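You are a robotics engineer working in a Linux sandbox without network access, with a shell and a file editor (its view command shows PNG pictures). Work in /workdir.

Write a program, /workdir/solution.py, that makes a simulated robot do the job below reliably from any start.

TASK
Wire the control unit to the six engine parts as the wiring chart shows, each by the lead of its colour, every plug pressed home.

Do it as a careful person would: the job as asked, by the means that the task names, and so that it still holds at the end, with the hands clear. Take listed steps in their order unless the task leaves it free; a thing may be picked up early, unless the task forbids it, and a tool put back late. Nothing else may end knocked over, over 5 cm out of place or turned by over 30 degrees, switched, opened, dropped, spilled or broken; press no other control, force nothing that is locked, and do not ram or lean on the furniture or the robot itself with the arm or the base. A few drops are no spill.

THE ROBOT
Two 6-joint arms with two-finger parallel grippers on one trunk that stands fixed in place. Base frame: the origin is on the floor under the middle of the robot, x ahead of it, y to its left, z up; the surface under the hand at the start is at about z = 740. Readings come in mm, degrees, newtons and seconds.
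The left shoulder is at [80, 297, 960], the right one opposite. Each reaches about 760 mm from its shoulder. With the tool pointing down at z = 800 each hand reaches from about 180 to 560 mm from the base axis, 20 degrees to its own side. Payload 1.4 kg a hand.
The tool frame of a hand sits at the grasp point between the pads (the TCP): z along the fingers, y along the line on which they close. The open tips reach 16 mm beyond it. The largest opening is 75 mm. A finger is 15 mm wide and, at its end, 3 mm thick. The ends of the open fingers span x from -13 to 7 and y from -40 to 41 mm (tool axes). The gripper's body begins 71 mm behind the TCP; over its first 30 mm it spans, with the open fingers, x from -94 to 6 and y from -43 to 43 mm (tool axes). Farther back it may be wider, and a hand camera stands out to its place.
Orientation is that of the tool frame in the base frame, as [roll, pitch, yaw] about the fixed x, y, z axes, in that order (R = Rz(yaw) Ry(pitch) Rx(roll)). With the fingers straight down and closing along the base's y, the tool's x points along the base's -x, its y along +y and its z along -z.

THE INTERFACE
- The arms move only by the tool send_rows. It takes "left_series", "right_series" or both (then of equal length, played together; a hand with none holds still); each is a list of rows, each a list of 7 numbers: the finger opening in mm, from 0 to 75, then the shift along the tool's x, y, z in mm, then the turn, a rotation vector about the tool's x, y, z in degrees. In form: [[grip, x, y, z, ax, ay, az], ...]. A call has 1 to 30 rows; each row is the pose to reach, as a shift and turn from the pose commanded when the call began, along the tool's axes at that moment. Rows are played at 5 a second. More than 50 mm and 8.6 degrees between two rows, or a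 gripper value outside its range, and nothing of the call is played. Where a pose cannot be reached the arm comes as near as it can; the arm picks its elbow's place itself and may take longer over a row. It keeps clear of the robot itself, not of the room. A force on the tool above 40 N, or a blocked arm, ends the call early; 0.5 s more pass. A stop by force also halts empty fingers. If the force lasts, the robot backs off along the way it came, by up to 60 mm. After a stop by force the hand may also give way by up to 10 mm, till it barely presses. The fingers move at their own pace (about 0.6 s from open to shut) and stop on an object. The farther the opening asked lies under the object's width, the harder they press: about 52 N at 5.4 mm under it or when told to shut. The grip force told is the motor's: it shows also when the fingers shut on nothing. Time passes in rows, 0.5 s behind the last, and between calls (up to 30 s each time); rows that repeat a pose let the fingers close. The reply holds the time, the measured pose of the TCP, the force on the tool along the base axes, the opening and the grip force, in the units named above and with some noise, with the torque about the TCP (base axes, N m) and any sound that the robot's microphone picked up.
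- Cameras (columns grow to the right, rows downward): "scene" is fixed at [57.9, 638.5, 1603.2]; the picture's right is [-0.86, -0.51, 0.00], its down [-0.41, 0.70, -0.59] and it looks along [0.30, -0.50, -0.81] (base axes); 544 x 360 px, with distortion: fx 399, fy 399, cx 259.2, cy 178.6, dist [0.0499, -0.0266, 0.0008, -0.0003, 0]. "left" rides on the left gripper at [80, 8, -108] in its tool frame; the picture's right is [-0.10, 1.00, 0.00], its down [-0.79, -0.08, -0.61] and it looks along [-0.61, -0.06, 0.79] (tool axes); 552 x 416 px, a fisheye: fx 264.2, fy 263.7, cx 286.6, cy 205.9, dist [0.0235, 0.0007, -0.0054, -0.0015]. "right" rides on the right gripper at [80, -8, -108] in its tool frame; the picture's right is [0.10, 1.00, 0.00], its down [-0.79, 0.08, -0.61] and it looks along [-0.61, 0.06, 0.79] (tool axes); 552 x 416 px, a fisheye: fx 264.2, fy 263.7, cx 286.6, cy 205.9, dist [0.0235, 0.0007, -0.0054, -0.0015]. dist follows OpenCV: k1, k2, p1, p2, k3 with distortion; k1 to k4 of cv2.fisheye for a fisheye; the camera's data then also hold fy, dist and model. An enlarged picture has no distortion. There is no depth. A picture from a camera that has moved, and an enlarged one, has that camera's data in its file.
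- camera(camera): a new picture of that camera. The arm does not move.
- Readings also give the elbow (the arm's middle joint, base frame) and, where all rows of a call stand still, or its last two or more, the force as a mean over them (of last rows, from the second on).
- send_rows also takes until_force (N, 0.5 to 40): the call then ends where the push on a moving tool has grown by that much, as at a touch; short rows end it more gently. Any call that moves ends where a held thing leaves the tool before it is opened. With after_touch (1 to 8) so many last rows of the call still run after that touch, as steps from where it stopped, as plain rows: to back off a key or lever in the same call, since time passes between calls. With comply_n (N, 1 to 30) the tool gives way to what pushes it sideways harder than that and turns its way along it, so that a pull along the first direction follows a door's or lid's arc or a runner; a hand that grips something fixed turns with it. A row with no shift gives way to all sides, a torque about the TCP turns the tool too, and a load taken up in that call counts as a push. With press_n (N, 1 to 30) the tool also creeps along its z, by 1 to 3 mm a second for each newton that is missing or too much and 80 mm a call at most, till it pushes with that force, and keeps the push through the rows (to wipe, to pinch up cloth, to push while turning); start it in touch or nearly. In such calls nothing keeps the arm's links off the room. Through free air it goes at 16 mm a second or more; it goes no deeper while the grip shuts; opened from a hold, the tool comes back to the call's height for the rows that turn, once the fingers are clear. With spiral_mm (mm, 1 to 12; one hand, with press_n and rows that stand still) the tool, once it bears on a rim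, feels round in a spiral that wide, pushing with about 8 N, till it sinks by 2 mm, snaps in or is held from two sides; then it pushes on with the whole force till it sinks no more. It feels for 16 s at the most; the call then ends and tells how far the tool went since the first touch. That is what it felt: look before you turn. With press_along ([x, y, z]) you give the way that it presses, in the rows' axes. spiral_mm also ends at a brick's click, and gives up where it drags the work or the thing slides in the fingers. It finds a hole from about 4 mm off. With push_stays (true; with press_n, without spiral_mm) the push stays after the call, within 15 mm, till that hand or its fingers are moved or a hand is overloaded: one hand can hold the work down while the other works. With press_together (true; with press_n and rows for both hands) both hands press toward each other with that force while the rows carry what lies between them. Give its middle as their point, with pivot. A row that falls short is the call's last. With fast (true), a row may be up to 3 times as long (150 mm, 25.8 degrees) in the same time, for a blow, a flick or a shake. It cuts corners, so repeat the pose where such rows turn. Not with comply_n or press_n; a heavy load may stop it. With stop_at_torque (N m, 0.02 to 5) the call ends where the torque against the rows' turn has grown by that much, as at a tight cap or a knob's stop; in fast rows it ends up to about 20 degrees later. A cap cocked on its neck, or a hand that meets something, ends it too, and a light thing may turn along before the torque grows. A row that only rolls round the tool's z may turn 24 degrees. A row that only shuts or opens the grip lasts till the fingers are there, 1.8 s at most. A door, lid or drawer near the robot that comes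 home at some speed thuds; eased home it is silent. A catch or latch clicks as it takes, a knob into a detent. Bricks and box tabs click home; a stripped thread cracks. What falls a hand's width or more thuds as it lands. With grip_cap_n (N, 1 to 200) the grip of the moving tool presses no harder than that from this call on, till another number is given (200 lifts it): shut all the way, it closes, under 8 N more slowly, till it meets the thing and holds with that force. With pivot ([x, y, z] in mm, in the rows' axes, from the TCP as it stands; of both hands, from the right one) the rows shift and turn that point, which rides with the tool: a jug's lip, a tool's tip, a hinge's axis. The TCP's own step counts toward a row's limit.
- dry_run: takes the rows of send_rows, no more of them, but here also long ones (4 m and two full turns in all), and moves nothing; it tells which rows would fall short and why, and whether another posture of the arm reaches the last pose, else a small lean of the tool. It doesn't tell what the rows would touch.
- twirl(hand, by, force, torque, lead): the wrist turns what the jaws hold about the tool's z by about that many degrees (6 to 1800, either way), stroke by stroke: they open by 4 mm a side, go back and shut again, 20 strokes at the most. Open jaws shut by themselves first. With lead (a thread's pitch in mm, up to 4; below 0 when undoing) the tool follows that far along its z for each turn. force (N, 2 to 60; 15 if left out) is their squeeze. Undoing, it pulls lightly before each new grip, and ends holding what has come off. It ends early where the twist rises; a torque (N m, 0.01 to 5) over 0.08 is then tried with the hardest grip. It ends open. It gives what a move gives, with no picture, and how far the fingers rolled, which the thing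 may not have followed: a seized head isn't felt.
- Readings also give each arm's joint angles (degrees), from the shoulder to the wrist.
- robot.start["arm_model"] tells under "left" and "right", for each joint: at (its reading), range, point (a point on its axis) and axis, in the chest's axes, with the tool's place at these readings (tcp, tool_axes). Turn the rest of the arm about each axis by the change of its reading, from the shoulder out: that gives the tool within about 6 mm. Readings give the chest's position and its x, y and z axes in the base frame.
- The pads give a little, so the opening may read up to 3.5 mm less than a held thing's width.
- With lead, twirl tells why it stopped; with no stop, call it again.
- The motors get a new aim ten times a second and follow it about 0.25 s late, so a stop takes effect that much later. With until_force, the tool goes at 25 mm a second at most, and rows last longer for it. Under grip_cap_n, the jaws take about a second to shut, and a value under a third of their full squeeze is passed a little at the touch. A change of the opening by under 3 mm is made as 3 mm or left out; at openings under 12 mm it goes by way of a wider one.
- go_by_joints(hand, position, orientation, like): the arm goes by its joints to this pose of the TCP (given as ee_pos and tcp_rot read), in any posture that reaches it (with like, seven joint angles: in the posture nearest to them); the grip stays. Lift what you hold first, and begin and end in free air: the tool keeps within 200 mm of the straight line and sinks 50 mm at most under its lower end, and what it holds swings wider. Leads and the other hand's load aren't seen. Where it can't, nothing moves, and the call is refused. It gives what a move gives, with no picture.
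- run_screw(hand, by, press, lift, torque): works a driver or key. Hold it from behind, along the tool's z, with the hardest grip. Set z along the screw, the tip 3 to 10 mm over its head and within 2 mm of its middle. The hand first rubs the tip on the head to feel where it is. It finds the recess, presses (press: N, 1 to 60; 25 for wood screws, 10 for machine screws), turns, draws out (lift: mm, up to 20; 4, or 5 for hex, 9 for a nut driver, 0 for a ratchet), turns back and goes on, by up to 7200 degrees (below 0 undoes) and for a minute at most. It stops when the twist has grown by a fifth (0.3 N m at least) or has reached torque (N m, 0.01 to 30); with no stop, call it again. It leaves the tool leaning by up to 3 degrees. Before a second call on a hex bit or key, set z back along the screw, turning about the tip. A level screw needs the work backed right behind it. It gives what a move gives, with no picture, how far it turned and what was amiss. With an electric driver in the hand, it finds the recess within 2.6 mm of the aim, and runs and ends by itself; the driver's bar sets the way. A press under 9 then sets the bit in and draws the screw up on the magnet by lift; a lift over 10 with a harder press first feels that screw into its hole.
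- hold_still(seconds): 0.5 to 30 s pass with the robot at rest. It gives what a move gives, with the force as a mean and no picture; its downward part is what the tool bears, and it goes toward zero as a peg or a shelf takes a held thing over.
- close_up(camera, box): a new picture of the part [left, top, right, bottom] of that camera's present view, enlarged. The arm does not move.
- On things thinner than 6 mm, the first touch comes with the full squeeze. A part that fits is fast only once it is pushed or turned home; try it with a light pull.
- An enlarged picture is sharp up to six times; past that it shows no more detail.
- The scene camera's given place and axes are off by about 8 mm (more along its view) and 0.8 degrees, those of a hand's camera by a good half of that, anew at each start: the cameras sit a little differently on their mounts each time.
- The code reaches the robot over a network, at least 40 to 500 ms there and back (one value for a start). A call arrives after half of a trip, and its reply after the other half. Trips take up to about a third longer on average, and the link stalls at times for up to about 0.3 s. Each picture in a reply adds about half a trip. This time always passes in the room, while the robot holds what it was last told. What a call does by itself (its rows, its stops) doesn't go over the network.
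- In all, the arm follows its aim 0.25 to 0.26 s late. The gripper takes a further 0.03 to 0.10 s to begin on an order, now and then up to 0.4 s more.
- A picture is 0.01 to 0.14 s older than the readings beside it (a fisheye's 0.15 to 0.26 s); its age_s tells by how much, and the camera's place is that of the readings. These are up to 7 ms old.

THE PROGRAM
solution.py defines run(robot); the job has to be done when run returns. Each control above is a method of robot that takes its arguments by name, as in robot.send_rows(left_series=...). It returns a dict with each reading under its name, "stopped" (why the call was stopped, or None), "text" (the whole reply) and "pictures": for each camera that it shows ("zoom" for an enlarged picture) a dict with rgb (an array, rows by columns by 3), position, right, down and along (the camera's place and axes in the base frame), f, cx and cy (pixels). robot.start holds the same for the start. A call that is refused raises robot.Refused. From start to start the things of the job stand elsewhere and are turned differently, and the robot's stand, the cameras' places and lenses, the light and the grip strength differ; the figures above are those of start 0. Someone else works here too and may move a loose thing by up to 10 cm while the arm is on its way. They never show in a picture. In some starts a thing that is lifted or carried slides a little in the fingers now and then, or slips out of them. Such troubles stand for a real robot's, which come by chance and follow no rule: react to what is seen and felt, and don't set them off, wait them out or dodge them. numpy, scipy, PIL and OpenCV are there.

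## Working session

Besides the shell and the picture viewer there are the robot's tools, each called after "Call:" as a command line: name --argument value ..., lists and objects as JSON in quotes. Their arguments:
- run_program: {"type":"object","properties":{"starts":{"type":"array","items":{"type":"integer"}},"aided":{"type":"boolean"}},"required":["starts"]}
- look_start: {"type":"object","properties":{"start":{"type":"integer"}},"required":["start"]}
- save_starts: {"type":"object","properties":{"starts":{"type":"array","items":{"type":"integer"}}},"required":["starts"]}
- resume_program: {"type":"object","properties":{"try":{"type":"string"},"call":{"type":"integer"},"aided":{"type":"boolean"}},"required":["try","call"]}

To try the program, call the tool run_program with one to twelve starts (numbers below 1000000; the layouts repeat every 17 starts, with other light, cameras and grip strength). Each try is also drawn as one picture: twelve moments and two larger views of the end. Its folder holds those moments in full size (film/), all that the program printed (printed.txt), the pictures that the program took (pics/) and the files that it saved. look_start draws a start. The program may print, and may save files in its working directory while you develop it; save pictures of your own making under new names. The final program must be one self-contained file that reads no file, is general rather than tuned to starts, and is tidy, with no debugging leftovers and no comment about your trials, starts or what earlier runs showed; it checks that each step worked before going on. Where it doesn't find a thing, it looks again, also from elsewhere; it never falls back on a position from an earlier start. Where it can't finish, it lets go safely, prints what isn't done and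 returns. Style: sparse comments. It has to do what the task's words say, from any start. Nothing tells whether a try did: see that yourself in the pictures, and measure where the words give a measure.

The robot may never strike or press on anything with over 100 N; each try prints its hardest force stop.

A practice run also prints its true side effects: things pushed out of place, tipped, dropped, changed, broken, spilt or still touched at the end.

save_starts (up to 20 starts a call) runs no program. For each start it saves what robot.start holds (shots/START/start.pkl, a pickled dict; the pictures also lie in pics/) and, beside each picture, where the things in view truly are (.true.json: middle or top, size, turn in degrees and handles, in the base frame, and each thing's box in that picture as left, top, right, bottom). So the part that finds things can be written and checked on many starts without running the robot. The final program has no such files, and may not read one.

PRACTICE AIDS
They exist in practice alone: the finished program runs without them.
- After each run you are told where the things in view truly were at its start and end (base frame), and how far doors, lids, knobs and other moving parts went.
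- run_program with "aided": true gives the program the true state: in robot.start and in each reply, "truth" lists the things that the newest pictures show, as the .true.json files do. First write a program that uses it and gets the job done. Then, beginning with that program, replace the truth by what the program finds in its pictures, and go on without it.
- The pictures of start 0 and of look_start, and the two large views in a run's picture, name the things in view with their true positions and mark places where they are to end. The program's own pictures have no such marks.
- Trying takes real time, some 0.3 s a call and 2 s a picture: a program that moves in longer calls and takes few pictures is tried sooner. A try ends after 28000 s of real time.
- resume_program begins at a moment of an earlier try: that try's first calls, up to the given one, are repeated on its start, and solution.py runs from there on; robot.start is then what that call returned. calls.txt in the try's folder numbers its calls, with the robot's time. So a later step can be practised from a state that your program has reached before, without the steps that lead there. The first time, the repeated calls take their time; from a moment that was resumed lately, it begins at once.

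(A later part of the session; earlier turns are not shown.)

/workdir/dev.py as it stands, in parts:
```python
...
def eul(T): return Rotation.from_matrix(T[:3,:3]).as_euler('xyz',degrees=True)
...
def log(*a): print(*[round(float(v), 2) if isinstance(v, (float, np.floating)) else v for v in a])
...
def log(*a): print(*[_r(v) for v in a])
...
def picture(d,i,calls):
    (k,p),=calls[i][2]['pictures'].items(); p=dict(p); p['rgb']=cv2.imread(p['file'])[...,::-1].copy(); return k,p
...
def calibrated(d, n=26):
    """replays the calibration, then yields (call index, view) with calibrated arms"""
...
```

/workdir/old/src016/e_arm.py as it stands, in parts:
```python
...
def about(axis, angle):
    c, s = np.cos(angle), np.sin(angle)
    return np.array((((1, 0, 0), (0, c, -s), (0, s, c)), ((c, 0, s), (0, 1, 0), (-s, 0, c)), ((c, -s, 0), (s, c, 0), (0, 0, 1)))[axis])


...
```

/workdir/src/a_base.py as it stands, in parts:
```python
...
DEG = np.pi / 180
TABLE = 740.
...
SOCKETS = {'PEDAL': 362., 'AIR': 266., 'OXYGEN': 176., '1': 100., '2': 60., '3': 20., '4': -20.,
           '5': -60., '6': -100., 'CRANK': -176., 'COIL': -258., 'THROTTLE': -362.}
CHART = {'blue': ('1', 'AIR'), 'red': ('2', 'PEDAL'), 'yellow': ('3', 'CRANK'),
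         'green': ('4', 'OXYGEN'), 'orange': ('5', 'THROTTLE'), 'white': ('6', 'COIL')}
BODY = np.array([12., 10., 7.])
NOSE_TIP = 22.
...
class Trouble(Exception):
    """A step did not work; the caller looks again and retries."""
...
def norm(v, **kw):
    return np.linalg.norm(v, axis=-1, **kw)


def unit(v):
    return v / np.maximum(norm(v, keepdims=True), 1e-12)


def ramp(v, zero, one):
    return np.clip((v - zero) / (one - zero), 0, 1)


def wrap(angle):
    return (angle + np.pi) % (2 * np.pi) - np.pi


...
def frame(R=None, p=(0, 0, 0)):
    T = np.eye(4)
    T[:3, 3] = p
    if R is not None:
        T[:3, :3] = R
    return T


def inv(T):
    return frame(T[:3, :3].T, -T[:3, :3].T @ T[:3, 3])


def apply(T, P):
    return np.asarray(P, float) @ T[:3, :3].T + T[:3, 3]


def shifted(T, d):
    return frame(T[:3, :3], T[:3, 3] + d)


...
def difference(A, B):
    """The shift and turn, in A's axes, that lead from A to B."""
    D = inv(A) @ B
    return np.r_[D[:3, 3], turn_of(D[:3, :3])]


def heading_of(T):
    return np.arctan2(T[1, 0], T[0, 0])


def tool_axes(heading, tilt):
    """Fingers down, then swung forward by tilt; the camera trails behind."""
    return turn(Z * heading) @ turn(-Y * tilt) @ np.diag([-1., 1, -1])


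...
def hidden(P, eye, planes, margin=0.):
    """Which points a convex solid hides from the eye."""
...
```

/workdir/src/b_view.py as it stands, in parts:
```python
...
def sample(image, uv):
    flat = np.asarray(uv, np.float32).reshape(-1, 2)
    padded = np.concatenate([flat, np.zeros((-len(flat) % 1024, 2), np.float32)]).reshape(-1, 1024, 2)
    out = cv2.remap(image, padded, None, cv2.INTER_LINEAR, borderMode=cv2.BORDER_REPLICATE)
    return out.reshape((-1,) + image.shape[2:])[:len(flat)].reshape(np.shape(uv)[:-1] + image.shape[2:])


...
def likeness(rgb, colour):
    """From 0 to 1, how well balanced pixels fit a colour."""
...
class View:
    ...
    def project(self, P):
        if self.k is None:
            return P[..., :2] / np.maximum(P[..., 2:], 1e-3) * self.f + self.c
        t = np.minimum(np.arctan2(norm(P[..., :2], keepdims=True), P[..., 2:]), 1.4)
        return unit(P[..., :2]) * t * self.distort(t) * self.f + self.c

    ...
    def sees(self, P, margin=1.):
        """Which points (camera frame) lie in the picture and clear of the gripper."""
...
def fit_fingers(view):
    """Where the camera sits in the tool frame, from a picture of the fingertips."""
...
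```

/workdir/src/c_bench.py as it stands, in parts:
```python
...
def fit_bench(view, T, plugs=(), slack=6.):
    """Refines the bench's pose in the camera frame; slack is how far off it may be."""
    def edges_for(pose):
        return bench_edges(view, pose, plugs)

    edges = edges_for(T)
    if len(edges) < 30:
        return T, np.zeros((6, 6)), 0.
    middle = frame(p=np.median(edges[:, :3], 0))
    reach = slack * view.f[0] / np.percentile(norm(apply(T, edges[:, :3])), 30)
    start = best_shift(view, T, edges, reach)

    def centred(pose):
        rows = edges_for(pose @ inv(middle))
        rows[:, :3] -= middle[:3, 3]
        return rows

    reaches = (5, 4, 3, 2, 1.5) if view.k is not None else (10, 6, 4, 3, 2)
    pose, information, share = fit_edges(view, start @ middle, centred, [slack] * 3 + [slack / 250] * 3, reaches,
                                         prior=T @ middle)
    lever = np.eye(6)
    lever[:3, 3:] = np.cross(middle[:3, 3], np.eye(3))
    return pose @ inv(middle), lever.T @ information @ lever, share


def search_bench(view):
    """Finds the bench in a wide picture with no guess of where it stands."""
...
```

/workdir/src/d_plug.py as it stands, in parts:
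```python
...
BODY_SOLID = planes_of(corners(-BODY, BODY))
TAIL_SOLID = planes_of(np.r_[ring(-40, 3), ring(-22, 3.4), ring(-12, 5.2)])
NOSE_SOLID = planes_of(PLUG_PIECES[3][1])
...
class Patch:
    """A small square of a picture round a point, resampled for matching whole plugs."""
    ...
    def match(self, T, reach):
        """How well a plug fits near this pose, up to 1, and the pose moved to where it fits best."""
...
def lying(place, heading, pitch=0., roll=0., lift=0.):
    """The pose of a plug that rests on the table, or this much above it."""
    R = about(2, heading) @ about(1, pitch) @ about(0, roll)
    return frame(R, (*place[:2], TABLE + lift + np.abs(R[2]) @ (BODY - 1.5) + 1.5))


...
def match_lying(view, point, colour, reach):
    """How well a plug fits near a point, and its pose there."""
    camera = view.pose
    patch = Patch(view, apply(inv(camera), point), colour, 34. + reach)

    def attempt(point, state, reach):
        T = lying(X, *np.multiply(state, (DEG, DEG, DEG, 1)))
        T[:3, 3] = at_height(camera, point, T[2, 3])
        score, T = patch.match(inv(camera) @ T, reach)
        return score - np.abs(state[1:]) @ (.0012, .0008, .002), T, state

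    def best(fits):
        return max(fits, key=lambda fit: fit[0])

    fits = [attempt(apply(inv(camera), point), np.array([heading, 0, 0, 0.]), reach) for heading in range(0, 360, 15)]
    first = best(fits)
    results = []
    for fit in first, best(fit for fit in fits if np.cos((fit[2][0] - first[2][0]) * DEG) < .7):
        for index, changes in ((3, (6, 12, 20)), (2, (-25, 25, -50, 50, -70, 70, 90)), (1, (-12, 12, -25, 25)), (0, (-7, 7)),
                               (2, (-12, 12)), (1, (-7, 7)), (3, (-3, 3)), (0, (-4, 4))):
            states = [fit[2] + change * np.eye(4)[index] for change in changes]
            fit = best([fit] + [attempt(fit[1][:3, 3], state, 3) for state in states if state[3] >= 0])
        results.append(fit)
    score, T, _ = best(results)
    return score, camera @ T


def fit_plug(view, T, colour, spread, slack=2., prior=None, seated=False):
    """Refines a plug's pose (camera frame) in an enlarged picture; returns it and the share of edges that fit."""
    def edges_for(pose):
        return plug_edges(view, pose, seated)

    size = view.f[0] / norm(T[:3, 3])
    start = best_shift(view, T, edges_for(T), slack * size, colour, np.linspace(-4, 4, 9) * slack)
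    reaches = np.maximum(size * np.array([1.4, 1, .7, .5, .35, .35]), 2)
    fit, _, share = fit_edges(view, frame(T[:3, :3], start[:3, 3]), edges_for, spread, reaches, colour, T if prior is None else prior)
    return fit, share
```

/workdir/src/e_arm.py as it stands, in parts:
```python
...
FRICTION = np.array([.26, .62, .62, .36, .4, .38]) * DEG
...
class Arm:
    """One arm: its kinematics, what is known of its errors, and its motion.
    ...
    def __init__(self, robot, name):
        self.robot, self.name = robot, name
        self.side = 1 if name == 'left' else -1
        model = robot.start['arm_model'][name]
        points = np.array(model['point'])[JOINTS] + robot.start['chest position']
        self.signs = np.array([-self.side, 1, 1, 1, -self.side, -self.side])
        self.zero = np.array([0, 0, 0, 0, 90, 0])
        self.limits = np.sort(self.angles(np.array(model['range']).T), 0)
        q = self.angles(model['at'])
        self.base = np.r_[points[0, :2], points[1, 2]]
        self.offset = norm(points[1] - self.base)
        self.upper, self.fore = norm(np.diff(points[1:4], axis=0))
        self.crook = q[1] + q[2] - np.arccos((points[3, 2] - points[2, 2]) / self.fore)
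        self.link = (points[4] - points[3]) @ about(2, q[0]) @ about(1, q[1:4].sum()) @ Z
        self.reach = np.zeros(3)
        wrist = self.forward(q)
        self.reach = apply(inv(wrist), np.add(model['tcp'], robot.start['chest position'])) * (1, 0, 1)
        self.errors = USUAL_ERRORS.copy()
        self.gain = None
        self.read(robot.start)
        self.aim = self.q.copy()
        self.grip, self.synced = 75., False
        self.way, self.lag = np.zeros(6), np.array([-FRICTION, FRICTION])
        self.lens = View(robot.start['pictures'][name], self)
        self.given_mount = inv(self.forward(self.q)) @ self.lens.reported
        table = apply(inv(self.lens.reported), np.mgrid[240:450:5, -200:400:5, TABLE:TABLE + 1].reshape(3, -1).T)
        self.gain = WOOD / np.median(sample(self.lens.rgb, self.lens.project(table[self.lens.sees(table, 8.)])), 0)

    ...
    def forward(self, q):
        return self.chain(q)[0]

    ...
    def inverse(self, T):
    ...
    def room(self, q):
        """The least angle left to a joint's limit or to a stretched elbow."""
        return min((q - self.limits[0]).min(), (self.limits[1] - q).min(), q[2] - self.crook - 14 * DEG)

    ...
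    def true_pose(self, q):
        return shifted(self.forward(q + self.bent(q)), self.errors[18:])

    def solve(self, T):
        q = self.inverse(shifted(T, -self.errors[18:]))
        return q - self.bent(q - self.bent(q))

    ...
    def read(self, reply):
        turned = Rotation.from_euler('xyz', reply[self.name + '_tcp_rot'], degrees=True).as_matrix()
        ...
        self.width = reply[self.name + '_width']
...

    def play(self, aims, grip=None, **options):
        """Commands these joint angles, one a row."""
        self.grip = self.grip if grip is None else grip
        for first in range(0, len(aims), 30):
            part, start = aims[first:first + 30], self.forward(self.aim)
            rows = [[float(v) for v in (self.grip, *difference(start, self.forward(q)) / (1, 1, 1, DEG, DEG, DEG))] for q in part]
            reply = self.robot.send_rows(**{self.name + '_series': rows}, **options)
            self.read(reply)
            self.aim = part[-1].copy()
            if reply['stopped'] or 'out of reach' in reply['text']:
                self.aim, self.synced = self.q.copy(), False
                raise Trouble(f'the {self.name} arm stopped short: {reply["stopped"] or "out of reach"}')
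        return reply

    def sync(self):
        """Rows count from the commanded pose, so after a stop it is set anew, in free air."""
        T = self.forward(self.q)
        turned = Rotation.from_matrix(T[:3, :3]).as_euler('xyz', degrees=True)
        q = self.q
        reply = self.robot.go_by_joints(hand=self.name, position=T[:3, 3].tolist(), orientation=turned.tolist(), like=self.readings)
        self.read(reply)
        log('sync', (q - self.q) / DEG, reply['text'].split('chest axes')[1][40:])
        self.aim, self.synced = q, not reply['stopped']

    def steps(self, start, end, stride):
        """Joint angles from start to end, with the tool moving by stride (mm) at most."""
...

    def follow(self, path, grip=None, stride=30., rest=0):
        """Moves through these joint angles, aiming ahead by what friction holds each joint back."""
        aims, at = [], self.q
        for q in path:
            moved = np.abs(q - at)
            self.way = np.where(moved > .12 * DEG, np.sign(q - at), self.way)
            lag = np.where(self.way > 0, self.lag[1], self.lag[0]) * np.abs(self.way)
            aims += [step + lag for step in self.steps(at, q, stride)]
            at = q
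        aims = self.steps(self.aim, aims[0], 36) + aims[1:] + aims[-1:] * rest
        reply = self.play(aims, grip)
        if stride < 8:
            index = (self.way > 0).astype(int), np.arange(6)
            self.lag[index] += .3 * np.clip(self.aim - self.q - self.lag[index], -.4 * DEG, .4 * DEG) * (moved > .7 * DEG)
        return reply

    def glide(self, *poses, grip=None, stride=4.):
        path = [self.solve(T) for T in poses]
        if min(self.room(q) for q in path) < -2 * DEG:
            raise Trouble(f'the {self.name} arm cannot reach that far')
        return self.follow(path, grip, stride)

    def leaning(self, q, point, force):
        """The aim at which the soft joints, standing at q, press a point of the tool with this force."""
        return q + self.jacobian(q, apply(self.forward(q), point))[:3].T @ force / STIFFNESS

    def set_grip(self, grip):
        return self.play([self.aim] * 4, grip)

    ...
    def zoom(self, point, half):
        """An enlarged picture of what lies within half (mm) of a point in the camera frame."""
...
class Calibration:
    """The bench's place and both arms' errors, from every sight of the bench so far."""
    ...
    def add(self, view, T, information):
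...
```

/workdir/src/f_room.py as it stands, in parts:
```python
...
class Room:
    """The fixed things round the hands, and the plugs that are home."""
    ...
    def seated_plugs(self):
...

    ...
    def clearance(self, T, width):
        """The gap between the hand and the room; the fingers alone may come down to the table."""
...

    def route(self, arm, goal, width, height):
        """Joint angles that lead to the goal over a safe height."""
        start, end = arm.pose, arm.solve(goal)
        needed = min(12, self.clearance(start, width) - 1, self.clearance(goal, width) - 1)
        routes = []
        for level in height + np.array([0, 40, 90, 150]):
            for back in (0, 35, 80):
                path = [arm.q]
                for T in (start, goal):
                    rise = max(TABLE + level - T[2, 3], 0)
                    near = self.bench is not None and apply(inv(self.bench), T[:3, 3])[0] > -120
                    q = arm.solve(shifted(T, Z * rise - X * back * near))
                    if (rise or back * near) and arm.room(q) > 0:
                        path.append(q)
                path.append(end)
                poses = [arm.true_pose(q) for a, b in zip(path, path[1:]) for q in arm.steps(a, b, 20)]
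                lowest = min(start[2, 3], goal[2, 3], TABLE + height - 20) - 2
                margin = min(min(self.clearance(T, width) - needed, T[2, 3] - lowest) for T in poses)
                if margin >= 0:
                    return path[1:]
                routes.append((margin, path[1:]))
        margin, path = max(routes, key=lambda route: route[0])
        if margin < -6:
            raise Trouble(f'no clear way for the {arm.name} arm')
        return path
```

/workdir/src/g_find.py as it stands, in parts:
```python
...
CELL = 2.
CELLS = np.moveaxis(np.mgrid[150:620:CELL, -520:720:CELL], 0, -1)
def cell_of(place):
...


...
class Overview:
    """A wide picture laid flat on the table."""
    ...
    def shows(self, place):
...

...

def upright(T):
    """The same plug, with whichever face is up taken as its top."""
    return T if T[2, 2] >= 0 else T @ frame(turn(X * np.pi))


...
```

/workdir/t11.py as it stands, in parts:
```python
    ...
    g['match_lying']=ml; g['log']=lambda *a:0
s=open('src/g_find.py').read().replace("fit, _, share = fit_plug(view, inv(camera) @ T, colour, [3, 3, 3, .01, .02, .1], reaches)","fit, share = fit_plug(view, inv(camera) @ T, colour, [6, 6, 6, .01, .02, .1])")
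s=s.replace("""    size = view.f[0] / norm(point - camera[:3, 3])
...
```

```bash
cd /workdir; python3 - <<'E'
s=open('src/d_plug.py').read()
s=s.replace('''    """How well a plug fits near a point, and its pose there."""''','''    """The best fits of a plug near a point, lying flat and lying anyhow: their scores and poses (camera frame)."""''')
a=s.index("    results = []\n    for fit in first,"); b=s.index('def fit_plug(')
s=s[:a]+'''    flat = best(attempt(first[1][:3, 3], first[2] + (change, 0, 0, 0), 3) for change in (-8, -4, 0, 4, 8))
    free = []
    for fit in flat, best(fit for fit in fits if np.cos((fit[2][0] - first[2][0]) * DEG) < .7):
        for index, changes in ((3, (6, 12, 20)), (2, (-25, 25, -50, 50, -70, 70, 90)), (1, (-12, 12, -25, 25)), (0, (-7, 7)),
                               (2, (-12, 12)), (1, (-7, 7)), (3, (-3, 3)), (0, (-4, 4))):
            states = [fit[2] + change * np.eye(4)[index] for change in changes]
            fit = best([fit] + [attempt(fit[1][:3, 3], state, 3) for state in states if state[3] >= 0])
        free.append(fit)
    return flat[:2], best(free)[:2]


def match_held(view, T, colour):
    """The best fit of a plug that may have slid or tipped between the fingers: its score and pose."""
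    patch = Patch(view, T[:3, 3], colour)
    fit = patch.match(T, 9)
    for changes in ((-20, -10, 10, 20), (-5, 5)):
        fits = [patch.match(fit[1] @ frame(about(1, change * DEG)), 4) for change in changes]
        fit = max([fit] + [(score - .03, pose) for score, pose in fits], key=lambda fit: fit[0])
    return fit


'''+s[b:]
open('src/d_plug.py','w').write(s)

s=open('src/e_arm.py').read()
s=s.replace('''        self.grip, self.synced = 75., False
        self.way, self.lag = np.zeros(6), np.array([-FRICTION, FRICTION])
''','''        self.grip, self.synced, self.way = 75., False, np.zeros(6)
        self.partner, self.sounds = None, ''
''')
a=s.index("    def play(self"); b=s.index("    def sync(self")
s=s[:a]+'''    def play(self, aims, grip=None):
        """Commands these joint angles, one a row."""
        self.grip = self.grip if grip is None else grip
        for first in range(0, len(aims), 30):
            part, start = aims[first:first + 30], self.forward(self.aim)
            rows = [[float(v) for v in (self.grip, *difference(start, self.forward(q)) / (1, 1, 1, DEG, DEG, DEG))] for q in part]
            reply = self.robot.send_rows(**{self.name + '_series': rows})
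            self.read(reply)
            self.aim = part[-1].copy()
            self.sounds += str(reply.get('heard') or '')
            if reply.get('heard'): log('HEARD', reply['heard'])
            if reply['stopped'] or 'out of reach' in reply['text']:
                for arm in (self, self.partner) if reply['stopped'] else (self,):
                    arm.read(reply)
                    arm.aim, arm.synced = arm.q.copy(), False
                raise Trouble(f'the {self.name} arm stopped short: {reply["stopped"] or "out of reach"}')

'''+s[b:]
s=s.replace('''        log('sync', (q - self.q) / DEG, reply['text'].split('chest axes')[1][40:])
''','')
a=s.index("    def follow(self"); b=s.index("    def leaning(self")
s=s[:a]+'''    def follow(self, path, grip=None, stride=30., rest=0):
        """Moves through these joint angles, aiming ahead by what friction holds each joint back."""
        aims, at = [], self.q
        for q in path:
            self.way = np.where(np.abs(q - at) > .3 * DEG, np.sign(q - at), self.way)
            aims += [step + self.way * FRICTION for step in self.steps(at, q, stride)]
            at = q
        self.play(self.steps(self.aim, aims[0], 36) + aims[1:] + aims[-1:] * rest, grip)

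    def glide(self, T, grip=None, stride=5.):
        q = self.solve(T)
        if self.room(q) < -2 * DEG:
            raise Trouble(f'the {self.name} arm cannot reach that far')
        self.follow([q], grip, stride)

    def creep(self, shift, stride=3.):
        """Shifts the command without turning it, so that joints which keep their direction keep their lag."""
        start, count = self.forward(self.aim), int(norm(shift) / stride) + 1
        self.play([self.inverse(shifted(start, shift * k / count)) for k in range(1, count + 1)])

'''+s[b:]
s=s.replace("        return self.play([self.aim] * 4, grip)","        self.play([self.aim] * 4, grip)")
open('src/e_arm.py','w').write(s)

s=open('src/c_bench.py').read()
s=s.replace("    if len(edges) < 30:\n        return T, np.zeros((6, 6)), 0.\n    middle","    if len(edges) < 16:\n        return T, np.zeros((6, 6)), 0.\n    middle")
open('src/c_bench.py','w').write(s)

s=open('src/f_room.py').read()
a=s.index("    def route(self")
s=s[:a]+'''    def above(self, arm, T, level, back):
        """Joint angles for a pose raised toward a level, drawn in to the shoulder where reach runs out."""
        near = self.bench is not None and apply(inv(self.bench), T[:3, 3])[0] > -120
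        rise, inward = max(TABLE + level - T[2, 3], 0), unit((arm.base - T[:3, 3]) * (1, 1, 0))
        for share in (1, .8, .6, .4, .2) if rise or back * near else ():
            for pull in (0, 25, 50, 80):
                q = arm.solve(shifted(T, Z * rise * share - X * back * near + inward * min(pull, rise * share / 2)))
                if arm.room(q) > 2 * DEG:
                    return [q]
        return []

    def route(self, arm, goal, width, heights):
        """Joint angles that lead to the goal: up to the first height, across to the second, and down."""
        start, end = arm.pose, arm.solve(goal)
        needed = min(12, self.clearance(start, width) - 1, self.clearance(goal, width) - 1)
        lowest = min(start[2, 3], goal[2, 3], TABLE + min(heights) - 20) - 2
        routes = []
        for extra in (0, 40, 90, 150):
            for back in (0, 35, 80):
                path = self.above(arm, start, heights[0] + extra, back) + self.above(arm, goal, heights[1] + extra, back) + [end]
                poses = [arm.true_pose(q) for a, b in zip([arm.q] + path, path) for q in arm.steps(a, b, 20)]
                margin = min(min(self.clearance(T, width) - needed, T[2, 3] - lowest) for T in poses)
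                if margin >= 0:
                    return path
                routes.append((margin, path))
        margin, path = max(routes, key=lambda route: route[0])
        if margin < -6:
            raise Trouble(f'no clear way for the {arm.name} arm')
        return path


'''
open('src/f_room.py','w').write(s)

s=open('src/g_find.py').read()
a=s.index("def upright(")
s=s[:a]+'''def attitude(T):
    """A plug's heading, pitch and roll, with whichever face is up taken as its top."""
    heading, pitch, roll = Rotation.from_matrix(T[:3, :3]).as_euler('ZYX')
    return heading, pitch, wrap(2 * roll) / 2


def underside(T):
    return T[2, 3] - np.abs(T[2, :3]) @ (BODY - 1.5) - 1.5


ALONG = -5.
BESIDE = np.stack(np.meshgrid(np.arange(-44., 36, 2), (1, -1), (13., 16, 19, 22), (-4.5, 3, 9), indexing='ij'), -1)
BESIDE = np.stack([BESIDE[..., 0], BESIDE[..., 1] * BESIDE[..., 2], BESIDE[..., 3]], -1)


class Plug:
    """A loose plug, and what lies beside it, as seen in enlarged pictures."""

    def __init__(self, colour, place):
        self.colour, self.place, self.pose, self.sights = colour, place, None, []

    def look(self, arm, reach):
        """Looks for the plug within reach of its last place and tells whether it is there."""
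        camera = arm.pose @ arm.mount
        view = arm.zoom(apply(inv(camera), self.place), 38 + reach)
        fits = []
        for (score, T), bonus in zip(match_lying(view, self.place, self.colour, reach), (.1, 0)):
            fit, share = fit_plug(view, T, self.colour, [4, 4, 4, .08, .08, .1])
            fits.append((score + share + bonus, score, share, camera @ fit))
        _, score, share, pose = max(fits, key=lambda fit: fit[0])
        log('inspect', self.colour, score, share, pose[:3, 3], np.array(attitude(pose)) / DEG)
        if score < .1 or share < .38:
            return False
        if self.pose is not None and (norm(pose[:3, 3] - self.place) > 12 or pose[:3, 0] @ self.pose[:3, 0] < .9):
            self.sights = []
        self.pose, self.place = pose, pose[:3, 3]
        points = apply(frame(about(2, heading_of(pose)), self.place), BESIDE.reshape(-1, 3))
        inside, own, eye = apply(inv(camera), points), apply(inv(pose), points), apply(inv(pose), camera[:3, 3])
        rgb = sample(view.rgb, view.project(inside))
        filled = np.max([likeness(rgb, colour) for colour in (*CHART, 'dark')], 0) > .5
        behind = own + 3 * (own - eye)
        seen = view.sees(inside, 1.5) & ~np.any([hidden(behind, eye, solid, 1.5) for solid in (BODY_SOLID, TAIL_SOLID, NOSE_SOLID)], 0)
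        self.sights.append(np.where(seen, filled, 2).reshape(BESIDE.shape[:-1]))
        return True

    def landing(self):
        """How crowded the plug is, where along it the fingers best come down, and how much higher they must stay."""
        filled = (np.min(self.sights, 0) == 1).mean(2).max(1)
        x = BESIDE[:, 0, 0, 0, 0] - ALONG
        crowding, offset = min((filled[np.abs(x - offset) < 8, 1:].max() + .2 * bool(offset) + abs(offset) / 200, offset)
                               for offset in (0, -10, -18, -28, 12, 20, 28))
        return crowding, offset, 4. * (filled[(x > min(offset, 0) - 8) & (x < max(offset, 0) + 8), 0].max() > .3)

    def covered(self):
        """Whether a cable may lie over the plug's front."""
        return (np.min(self.sights, 0) == 1)[np.abs(BESIDE[:, 0, 0, 0, 0] - 8) < 16, ..., 1:].mean() > .03


'''
open('src/g_find.py','w').write(s)
E
cat > src/h_plan.py <<'E'
# ---------------------------------------------------------------- choosing grasps

OPENING = 34.
NOSE = X * 20
LEAD = 530.
TIPS = np.array([(x, y, 16) for x in (7, -4.3) for y in (-OPENING / 2, OPENING / 2)])


def on_edge(pose):
    return abs(attitude(pose)[2]) > 55 * DEG


class Grasp:
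    """A way to take a plug by its sides: the tool tilted back over the cable or, reversed, over the nose."""

    def __init__(self, tilt, reverse, lean):
        self.tilt, self.reverse, self.lean = tilt * DEG, reverse, lean * DEG
        self.cost = abs(tilt - 31) / 8 + abs(lean) / 8
        flat = lying(X, 0)
        self.held = inv(self.tool(flat)) @ flat @ frame(about(0, self.lean))
        self.name = tilt, reverse, lean

    def tool(self, pose):
        heading, pitch, roll = attitude(pose)
        roll = np.clip(wrap(4 * roll) / 4 if on_edge(pose) else roll, -25 * DEG, 25 * DEG)
        R = about(2, heading) @ about(1, pitch) @ about(0, roll + self.lean) @ tool_axes(np.pi * self.reverse, self.tilt)
        place = apply(pose, X * ALONG) - R[:, 2] * 9
        return frame(R, (*place[:2], underside(pose) + 1.2 - (TIPS @ R[2]).min()))


GRASPS = sorted((Grasp(tilt, reverse, lean) for tilt in (31, 38, 23, 12) for reverse in (False, True) for lean in (0, 10, -10, 20, -20)),
                key=lambda grasp: grasp.cost)
FORWARD = [grasp for grasp in GRASPS if not grasp.reverse and not grasp.lean]


def relaxed(place, other):
    """How a plug comes to lie at a place, with its lead looping toward the robot and on to its other end."""
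    gap = min(norm((place - other)[:2]), LEAD - 60) / 2
    bend = (place + other) / 2 - X * np.sqrt((LEAD / 2) ** 2 - gap ** 2)
    return lying(place, np.arctan2(place[1] - bend[1], place[0] - bend[0]))


class Planner:
    def __init__(self, room, arms):
        self.room, self.arms = room, arms

    def free_sockets(self, colour):
        return [name for name in CHART[colour] if name not in self.room.seated]

    def reaches(self, arm, T, margin=4.):
        return min(arm.room(arm.solve(shifted(T, Z * rise))) for rise in (0, 48)) > margin * DEG

    def serves(self, arm, name, held, margin=6.):
        """Whether the arm can press a plug held like this into that socket."""
        T = self.room.socket(name) @ inv(held)
        q = arm.solve(T)
        pressing = arm.leaning(q, apply(held, NOSE), self.room.bench[:3, 0] * 28)
        return arm.room(q) > margin * DEG and arm.room(pressing) > -4 * DEG and self.room.clearance(T, OPENING) > -2

    def servers(self, names):
        return [(arm, grasp) for arm in self.arms for grasp in FORWARD if any(self.serves(arm, name, grasp.held) for name in names)]

    def within_reach(self, servers, pose, swings=(0, 25, -25)):
        """Whether one of these arms can take a plug that lies about so."""
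        return any(all(self.reaches(arm, grasp.tool(pose @ frame(about(2, swing * DEG)))) for swing in swings) for arm, grasp in servers)

    def options(self, plug, other):
        """Ways to take a plug: their cost, the arm, the grasp and the socket, or None to lay it down anew."""
        names, later = self.free_sockets(plug.colour), {}
        for name in names:
            socket, rest = self.room.socket(name)[:3, 3], [free for free in names if free != name]
            later[name] = norm(socket - plug.place) / 400
            if rest:
                later[name] += 5 * (not self.within_reach(self.servers(rest), relaxed(other, socket))) + 3 * ramp(abs(other[1] - socket[1]), 60, 25)
        crowding = 8 * plug.landing()[0]
        for arm in self.arms:
            for grasp in GRASPS:
                T = grasp.tool(plug.pose)
                if not self.reaches(arm, T):
                    continue
                gap = self.room.clearance(T, OPENING)
                if gap < 2:
                    continue
                cost = crowding + grasp.cost + 3 * ramp(gap, 10, 2) + 2 * ramp(arm.room(arm.solve(T)), 15 * DEG, 0)
                for name in names if not grasp.reverse and not on_edge(plug.pose) else ():
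                    if self.serves(arm, name, grasp.held):
                        stretch = ramp(arm.room(arm.solve(self.room.socket(name) @ inv(grasp.held))), 25 * DEG, 0)
                        yield cost + later[name] + 2 * stretch, arm, grasp, name
                yield cost + 12 + 3 * grasp.reverse, arm, grasp, None

    def resting_place(self, arm, plug, held, other, gaps):
        """Where this arm should lay a plug so that it can be taken straight to a socket; gaps is the free room on the table."""
        names, bench = self.free_sockets(plug.colour), self.room.bench
        servers, goal = self.servers(names), np.mean([self.room.socket(name)[:3, 3] for name in names], 0)
        strands = np.array([SOCKETS[name] for name in self.room.seated] + [1e3])
        rolls = (50, -50) if abs(held[1, 1]) < .7 else (0,)
        choices = []
        for spot in np.mgrid[-160:-69:15, -450:451:15, 0:1].reshape(3, -1).T:
            place = apply(bench, spot)
            pose = relaxed(place, other)
            free = np.mean([gaps[cell_of(apply(pose, X * x))] for x in (-15, 0, 12)])
            cost = (4 * ramp(free, 36, 10) + 3 * ramp(np.abs(strands - spot[1]).min(), 50, 20) + abs(spot[0] + 90) / 60
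                    + norm(place - goal) / 400 + 20 * ramp(norm(place - other), 300, 420) + 2 * ramp(norm(place - other), 70, 30))
            choices += [(cost + abs(swing) / 15, pose, swing, roll) for swing in (0, 25, -25, 50, -50, 80, -80) for roll in rolls]
        fallback = None
        for _, pose, swing, roll in sorted(choices, key=lambda choice: choice[0]):
            heading = heading_of(pose) + swing * DEG
            for pitch in (0, 12 * DEG):
                laid = lying(pose[:3, 3], heading, pitch, (roll + 90 * bool(roll)) * DEG, 6 * bool(roll))
                T = max((laid @ frame(about(0, flip)) @ inv(held) for flip in (0, np.pi)), key=lambda T: -T[2, 2])
                if self.reaches(arm, T) and self.room.clearance(T, OPENING) > 6:
                    fallback = T if fallback is None else fallback
                    if self.within_reach(servers, lying(pose[:3, 3], heading_of(pose) + swing * DEG / 2)):
                        return T
                    break
        if fallback is None:
            raise Trouble(f'no place to lay the {plug.colour} plug')
        return fallback


E
cat > src/j_job.py <<'E'
# ---------------------------------------------------------------- the job

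DEPTH = 10.
SEEN_OFF = np.array([2., 0, 0])


class Job:
    def __init__(self, robot):
        self.robot = robot
        self.arms = left, right = [Arm(robot, name) for name in ('left', 'right')]
        left.partner, right.partner = right, left
        self.calibration = Calibration(self.arms)
        self.room = Room(self.calibration)
        self.planner = Planner(self.room, self.arms)
        self.parked, self.active = set(), None
        self.places = {colour: [] for colour in CHART}
        self.clutter = np.zeros(CELLS.shape[:2], np.float32)
        self.failures = {colour: 0 for colour in CHART}
        self.tried = []
        self.plug = self.held = self.other = None

    def travel(self, arm, goal, grip=None):
        if arm.partner not in self.parked:
            self.park(arm.partner)
        self.parked.discard(arm)
        self.active = arm
        if arm.room(arm.solve(goal)) < 0:
            raise Trouble(f'the {arm.name} arm cannot reach that far')
        arm.follow(self.room.route(arm, goal, max(arm.width, grip or 0), (110, 110)), grip, rest=1)
        if not arm.synced and goal[2, 3] > TABLE + 120:
            arm.sync()

    def park(self, arm):
        goal = frame(tool_axes(25 * DEG * arm.side, 12 * DEG), (290, 440 * arm.side, 1010))
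        arm.follow(self.room.route(arm, goal, arm.width, (150, 150)))
        self.parked.add(arm)

    def sight(self, arm, slack):
        view = arm.look()
        if not self.calibration.count(arm):
            T, information, share = search_bench(view) or (None, None, 0)
        else:
            T = fit_bench(view, inv(view.pose) @ self.room.bench, self.room.seated_plugs(), slack)[0]
            T, information, share = fit_bench(view, T, self.room.seated_plugs(), 4)
        if share > .45:
            if self.room.bench is not None: log('sight', share, difference(self.room.bench, view.pose @ T) / (1, 1, 1, DEG, DEG, DEG))
            self.calibration.add(view, T, information)
        return share

    def calibrate(self, arm):
        s = arm.side
        self.travel(arm, frame(tool_axes(0, 38 * DEG), (350, 50 + 100 * s, 945)), 75)
        self.sight(arm, 20)
        place, share = fit_fingers(arm.zoom(apply(inv(arm.mount), (0, 0, 5)), 55))
        self.calibration.fingers[arm] = place
        for p, heading, tilt, slack in (((-180, 200 * s, 150), 0, 42, 20), ((-130, -30 * s, 120), 45, 40, 12), ((-130, 30 * s, 120), -45, 40, 8), ((-100, 110 * s, 180), 0, 15, 8)):
            p = apply(self.room.bench, p) - Y * (self.room.bench[1, 3] - 150 * s) * .5
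            self.travel(arm, frame(tool_axes(heading * DEG, tilt * DEG), p))
            self.sight(arm, slack)

    def overview(self, y, back=235.):
        """Looks down on the table round this y and notes where the plugs seem to be."""
        arm = self.active if y * self.active.side > -70 else self.active.partner
        self.travel(arm, frame(tool_axes(0, 14 * DEG), (self.room.bench[0, 3] - back, y, 990)), 75)
        over = Overview(arm.look(), self.room)
        self.clutter[over.seen] = 1 - likeness(over.rgb, 'wood')[over.seen]
        for colour in CHART:
            unseen = [blob for blob in self.places[colour] if not over.shows(blob[1])]
            self.places[colour] = sorted(unseen + over.blobs(colour), key=lambda blob: -blob[0])
        return arm, over

    def locate(self, colour):
        """The loose plugs of a colour."""
        wanted, plugs = len(self.planner.free_sockets(colour)), []
        ends = [self.room.socket(name)[1, 3] for name in CHART[colour] if name in self.room.seated]
        guess = np.mean([blob[1][1] for blob in self.places[colour][:wanted]] or ends or [100])
        for shift, back in ((0, 235), (None, 200), (-220, 235), (220, 235), (-440, 200), (440, 200)):
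            others = [blob[1][1] for blob in self.places[colour] if all(norm(blob[1] - plug.place) > 20 for plug in plugs)]
            arm, over = self.overview(np.clip(guess + shift if shift is not None else (others or [guess])[0], -400, 520), back)
            blobs = [blob for blob in over.blobs(colour) if all(norm(blob[1] - plug.place) > 20 for plug in plugs)]
            log('blobs', colour, blobs[:4])
            for full, point in blobs[:wanted + 1]:
                if len(plugs) < wanted and norm(point - over.view.pose[:3, 3]) < 480:
                    plug = Plug(colour, point)
                    if plug.look(arm, 12) and all(norm(plug.place - other.place) > 12 for other in plugs):
                        plugs.append(plug)
            if len(plugs) == wanted or plugs and shift is None:
                break
        if not plugs:
            raise Trouble(f'no loose {colour} plug in sight')
        return plugs

    def pick(self, arm, plug, grasp, repeats):
        """Takes a plug and lifts it clear of the table."""
        def tool(rise, offset=0.):
            T = shifted(grasp.tool(plug.pose), Z * rise + unit(plug.pose[:3, 0] * (1, 1, 0)) * offset)
            if self.room.clearance(T, OPENING) < -1:
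                raise Trouble(f'no room for the hand at the {plug.colour} plug')
            return T

        self.travel(arm, tool(48), OPENING)
        if not plug.look(arm, 14):
            raise Trouble(f'the {plug.colour} plug is no longer there')
        arm.glide(tool(34), stride=7)
        arm.creep(tool(22)[:3, 3] - arm.pose[:3, 3], 5)
        if not plug.look(arm, 6) or norm(difference(arm.pose, tool(22))[3:]) > 15 * DEG:
            raise Trouble(f'the {plug.colour} plug has moved')
        crowding, offset, rise = plug.landing()
        if repeats:
            offset, rise = (offset, -24, 0, 22)[repeats % 4], 4
        if offset:
            arm.creep(tool(20, offset)[:3, 3] - arm.pose[:3, 3], 5)
        for goal in [tool(rise + 9, offset), tool(rise, offset)] + [tool(rise, offset / 3)] * bool(offset):
            arm.creep(goal[:3, 3] - arm.pose[:3, 3], 4)
        for _ in range(3):
            miss = tool(rise)[:3, 3] - arm.pose[:3, 3]
            if norm(miss * (1, 1, 1.6)) < 2.5:
                break
            arm.creep(miss)
        log('down', crowding, offset, rise, difference(plug.pose, shifted(plug.pose, arm.pose[:3, 3] - tool(rise)[:3, 3]))[:3], arm.force)
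        if miss[2] < -4:
            raise Trouble(f'the fingers do not get down beside the {plug.colour} plug')
        held = inv(arm.pose) @ plug.pose
        arm.set_grip(0)
        log('grip', arm.width)
        if not (17.5 < arm.width < 20.3 or 11.5 < arm.width < 14.5):
            raise Trouble(f'the {plug.colour} plug is not held squarely')
        along = unit(held[:3, 0] * (1, 0, 1))
        across = np.c_[along, Y, np.cross(along, Y)] @ about(0, np.pi / 2 * (arm.width < 16))
        self.plug, self.held = plug, frame(across, held[:3, 3] * (1, 0, 1))
        nose = apply(inv(self.room.bench), apply(plug.pose, X * NOSE_TIP))[0]
        back = -plug.pose[:3, 0] * 26 * (plug.covered() or offset < 0) - X * max(nose + 42, 0)
        if norm(back):
            arm.creep(back * (1, 1, 0) + Z * 7, 7)
        arm.creep(Z * 45, 9)
        self.check_held(arm, arm.zoom(apply(inv(arm.mount), self.held[:3, 3]), 40))

    def check_held(self, arm, view):
        """Measures how the plug sits between the fingers."""
        T = inv(arm.mount) @ self.held
        score, start = match_held(view, T, self.plug.colour)
        spread = [8, .7, 8, .02, .1, .02] if arm.width > 16 else [8, 8, .7, .02, .02, .1]
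        fit, share = fit_plug(view, start, self.plug.colour, spread, 2, frame(start[:3, :3], T[:3, 3]))
        log('held', score, share, difference(T, fit) / (1, 1, 1, DEG, DEG, DEG), arm.width)
        if arm.width < 10 or score < .1 or share < .35:
            raise Trouble(f'the {self.plug.colour} plug does not sit in the fingers')
        self.held = arm.mount @ fit

    def carry(self, arm, goal):
        """Lifts the lead's loop clear of the others, so that it is laid over them and sweeps none away."""
        heights = [np.sqrt(np.clip((LEAD - 90) ** 2 - norm((T[:3, 3] - self.other)[:2]) ** 2, 100 ** 2, 300 ** 2)) for T in (arm.pose, goal)]
        corners = self.room.route(arm, goal, OPENING, heights)
        path = [q for a, b in zip([arm.q] + corners, corners) for q in arm.steps(a, b, 24)]
        worst = 0
        for first in range(0, len(path), 5):
            part = path[first:first + 5]
            arm.follow(part, stride=36)
            worst = max(worst, norm(arm.pose[:3, 3] - arm.true_pose(part[-1])[:3, 3]))
            if arm.width < 10:
                raise Trouble(f'the {self.plug.colour} plug slipped out of the fingers')
            if norm(arm.pose[:3, 3] - arm.true_pose(part[-1])[:3, 3]) > 20:
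                arm.follow(path[max(first - 3, 0):first + 4][::-1], stride=36)
                raise Trouble(f'the {self.plug.colour} lead is caught')
        log('carried', heights, len(path), worst)

    def lay_down(self, arm):
        gaps = CELL * cv2.distanceTransform((cv2.blur(self.clutter, (2, 2)) < .6).astype(np.uint8), cv2.DIST_L2, 3)
        goal = self.planner.resting_place(arm, self.plug, self.held, self.other, gaps)
        place = (goal @ self.held)[:3, 3]
        log('lay', place, heading_of(goal @ self.held) / DEG)
        self.carry(arm, shifted(goal, Z * 30))
        for rise in (12, 1.5):
            arm.creep(goal[:3, 3] + Z * rise - arm.pose[:3, 3], 5)
        self.places[self.plug.colour] = [(1., place), (.9, self.other)]
        self.let_go(arm)

    def let_go(self, arm):
        self.plug = None
        arm.set_grip(OPENING - 3)
        arm.creep(Z * 45 - X * 10, 8)

    def measure(self, arm, name, socket):
        """The socket's place, and how far the nose is from its mouth, from one enlarged picture."""
        camera, mouth = arm.pose @ arm.mount, frame(p=Y * SOCKETS[name])
        view = arm.zoom((apply(inv(camera) @ socket, Z * 4) + apply(inv(arm.mount), self.held[:3, 3])) / 2, 44)
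        self.check_held(arm, view)
        bench = socket @ inv(mouth)
        T, _, share = fit_bench(view, inv(camera) @ bench, self.room.seated_plugs() + [inv(bench) @ arm.pose @ self.held], 3)
        log('bench', share, difference(socket, camera @ T @ mouth) / (1, 1, 1, DEG, DEG, DEG))
        if share > .4:
            socket = frame(socket[:3, :3], (camera @ T @ mouth)[:3, 3])
        log('nose', self.nose(arm, socket), difference(socket, arm.pose @ self.held)[3:] / DEG, arm.force)
        return socket

    def nose(self, arm, socket):
        return apply(inv(socket) @ arm.pose @ self.held, X * NOSE_TIP) - SEEN_OFF

    def press(self, arm, start, depths, forces):
        """Presses along the socket, one row for each depth beyond the start and its force."""
        way, point = self.room.bench[:3, 0], apply(self.held, NOSE)
        aims = [arm.leaning(arm.inverse(shifted(start, way * depth)), point, way * force) for depth, force in zip(depths, forces)]
        before = arm.pose
        try:
            arm.play(arm.steps(arm.aim, aims[0], 36) + aims[1:])
        except Trouble as trouble:
            log('press stop', trouble)
        log('press', max(forces), arm.pose[:3, 3] - before[:3, 3], arm.force, arm.sounds)

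    def insert(self, arm, name):
        socket = self.room.bench @ frame(p=Y * SOCKETS[name])
        # The approach slants where the first joint would otherwise stand still, within its play.
        azimuth = arm.solve(self.room.socket(name) @ inv(self.held))[0]
        slant = np.copysign(max(.4 - abs(azimuth), 0), azimuth)

        def target(gap):
            return np.array([-gap, slant * max(gap - 3, 0), 0])

        def tool(gap):
            return socket @ frame(p=target(gap) - X * NOSE_TIP) @ inv(self.held)

        def advance(gap, gain=1.):
            arm.creep(socket[:3, :3] @ ((target(gap) - self.nose(arm, socket)) * (1, gain, gain)))

        self.carry(arm, tool(64))
        self.sight(arm, 5)
        socket = self.measure(arm, name, self.room.bench @ frame(p=Y * SOCKETS[name]))
        for attempt in range(4):
            if not self.planner.serves(arm, name, self.held, 2):
                raise Trouble(f'the {self.plug.colour} plug sits badly in the fingers')
            arm.glide(tool(48), stride=4)
            advance(35)
            for gap, gain in ((23, 1), (12, .9), (3.5, .8)):
                socket = self.measure(arm, name, socket)
                advance(gap, gain)
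            socket = self.measure(arm, name, socket)
            if np.abs(self.nose(arm, socket)[1:]).max() < 2.4:
                advance(-1.5, .8)
                log('touch', self.nose(arm, socket))
                start = arm.forward(arm.aim)
                self.press(arm, start, np.linspace(0, 2, 6), (1, 2, 3, 4, 5, 5))
                socket = self.measure(arm, name, socket)
                depth, side, up = self.nose(arm, socket)
                if abs(side) < 2 and abs(up) < 2.4 and depth > 0:
                    return self.press_home(arm, name, socket, start, DEPTH - depth + 2)
                self.press(arm, start, (1, 0, 0), (3, 1, 0))
            for gap in (10, 60):
                arm.creep(socket[:3, 0] * (-gap - self.nose(arm, socket)[0]), 3 if gap < 20 else 8)
            arm.glide(tool(64))
        raise Trouble(f'the {self.plug.colour} plug does not find socket {name}')

    def press_home(self, arm, name, socket, start, way):
        arm.sounds = ''
        for top in (22, 28, 34):
            rising, falling = np.linspace(6, top, 7), np.linspace(top, 0, 7)[1:]
            self.press(arm, start, np.r_[np.linspace(2, way, 7), [way] * 9], np.r_[rising, top, top, falling, 0])
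            socket = self.measure(arm, name, socket)
            if 'snap' in arm.sounds:
                self.room.seated[name] = self.plug.colour
                return self.let_go(arm)
            start, way = arm.forward(arm.q), max(DEPTH - self.nose(arm, socket)[0], 2)
            if self.held is not None and (inv(self.held) @ (0, 0, 9, 1))[0] > -2.5:
                log('REGRIP')
        raise Trouble(f'the {self.plug.colour} plug does not snap into {name}')

    def advance(self, colour):
        options, plugs = [], self.locate(colour)
        ends = [self.room.socket(name)[:3, 3] for name in CHART[colour] if name in self.room.seated]
        for plug in plugs:
            other = (ends + [other.place for other in plugs if other is not plug] + [plug.place])[0]
            repeats = sum(norm(place - plug.place) < 15 for place in self.tried)
            options += [(cost + 3 * repeats, plug, other, repeats, *way) for cost, *way in self.planner.options(plug, other)]
        if not options:
            raise Trouble(f'no way to take the {colour} plug')
        cost, plug, self.other, repeats, arm, grasp, name = min(options, key=lambda option: option[0])
        log('PLAN', colour, plug.place, heading_of(plug.pose) / DEG, arm.name, grasp.name, name, cost)
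        self.tried.append(plug.place)
        self.pick(arm, plug, grasp, repeats)
        if name is None or arm.width < 16 or not self.planner.serves(arm, name, self.held, 2):
            self.lay_down(arm)
        else:
            self.insert(arm, name)
            log('SEATED', name)

    def recover(self):
        """Lays down what the hand holds and lifts it clear."""
        arm = self.active
        if self.plug is not None and arm.width > 10:
            try:
                gap = apply(inv(self.room.bench) @ arm.pose @ self.held, X * NOSE_TIP)[0]
                if gap > -45:
                    arm.creep(-self.room.bench[:3, 0] * (gap + 45), 4)
                return self.lay_down(arm)
            except Trouble as trouble:
                log('TROUBLE in recover', trouble)
                arm.glide(shifted(arm.pose, Z * (TABLE + 20 - arm.pose[2, 3])), stride=15)
        if arm.grip < 10 or arm.pose[2, 3] < TABLE + 50:
            self.let_go(arm)

    def work(self):
        for arm in self.arms[::-1]:
            self.calibrate(arm)
        log('BENCH', self.room.bench[:3, 3])
        for y in (320, 0):
            self.overview(y)
        order = sorted(CHART, key=lambda colour: -np.mean([blob[1][0] for blob in self.places[colour][:2]] or [0]))
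        log('order', order)
        for _ in range(36):
            left = [colour for colour in order if self.planner.free_sockets(colour) and self.failures[colour] < 4]
            if not left:
                break
            colour = min(left, key=lambda colour: self.failures[colour] // 2)
            try:
                self.advance(colour)
            except Trouble as trouble:
                log('TROUBLE', trouble)
                self.failures[colour] += 1
                try:
                    self.recover()
                except Trouble as trouble:
                    log('TROUBLE in recover', trouble)
        for arm in self.arms:
            self.park(arm)
        print('seated', len(self.room.seated), self.failures)


def run(robot):
    Job(robot).work()
E
./build.sh; cat > t24.py <<'E'
from dev import *
job,gen=calibrated('016*')
for g in GRASPS[:6]: print(g.name,g.held[:3,3],eul(g.held))
P=job.planner
print([(a.name,g.name) for a,g in P.servers(['COIL'])])
p=Plug('blue',np.array([356,-31,747.])); p.pose=lying(p.place,87*DEG); p.sights=[np.zeros(BESIDE.shape[:-1])]
t=time.time(); o=sorted(P.options(p,np.array([402,-33,747.])),key=lambda o:o[0]); print(time.time()-t,[(round(c,1),a.name,g.name,n) for c,a,g,n in o[:4]])
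t=time.time(); T=P.resting_place(o[0][1],p,o[0][2].held,np.array([402,-33,747.]),np.full(CELLS.shape[:2],50.)); print(time.time()-t,T[:3,3],eul(T@o[0][2].held))
h=o[0][2].held@frame(about(0,np.pi/2))
t=time.time(); T=P.resting_place(o[0][1],p,h,np.array([402,-33,747.]),np.full(CELLS.shape[:2],50.)); print(time.time()-t,T[:3,3],eul(T@h))
E
python3 t24.py
```

```text
1545 solution.py
(31, False, 0) [-2.33  0.   14.84] [180. -31. 180.]
(31, True, 0) [ 6.25 -0.    9.69] [180.  31.   0.]
(38, False, 0) [-1.46  0.   15.25] [180. -38. 180.]
(38, True, 0) [ 6.42 -0.    9.09] [180.  38.   0.]
(23, False, 0) [-3.28  0.   14.06] [180. -23. 180.]
(23, True, 0) [ 5.92 -0.   10.16] [180.  23.   0.]
[('left', (38, False, 0)), ('right', (31, False, 0)), ('right', (38, False, 0)), ('right', (23, False, 0)), ('right', (12, False, 0))]
0.1247413158416748 [(np.float64(12.0), 'right', (31, False, 0), None), (np.float64(12.9), 'right', (38, False, 0), None), (np.float64(13.0), 'right', (23, False, 0), None), (np.float64(13.2), 'right', (31, False, 10), None)]
0.08939647674560547 [392.52 199.13 758.52] [ 0.    0.   26.54]
0.11329436302185059 [382.35 220.86 764.58] [140.     0.    31.08]
```

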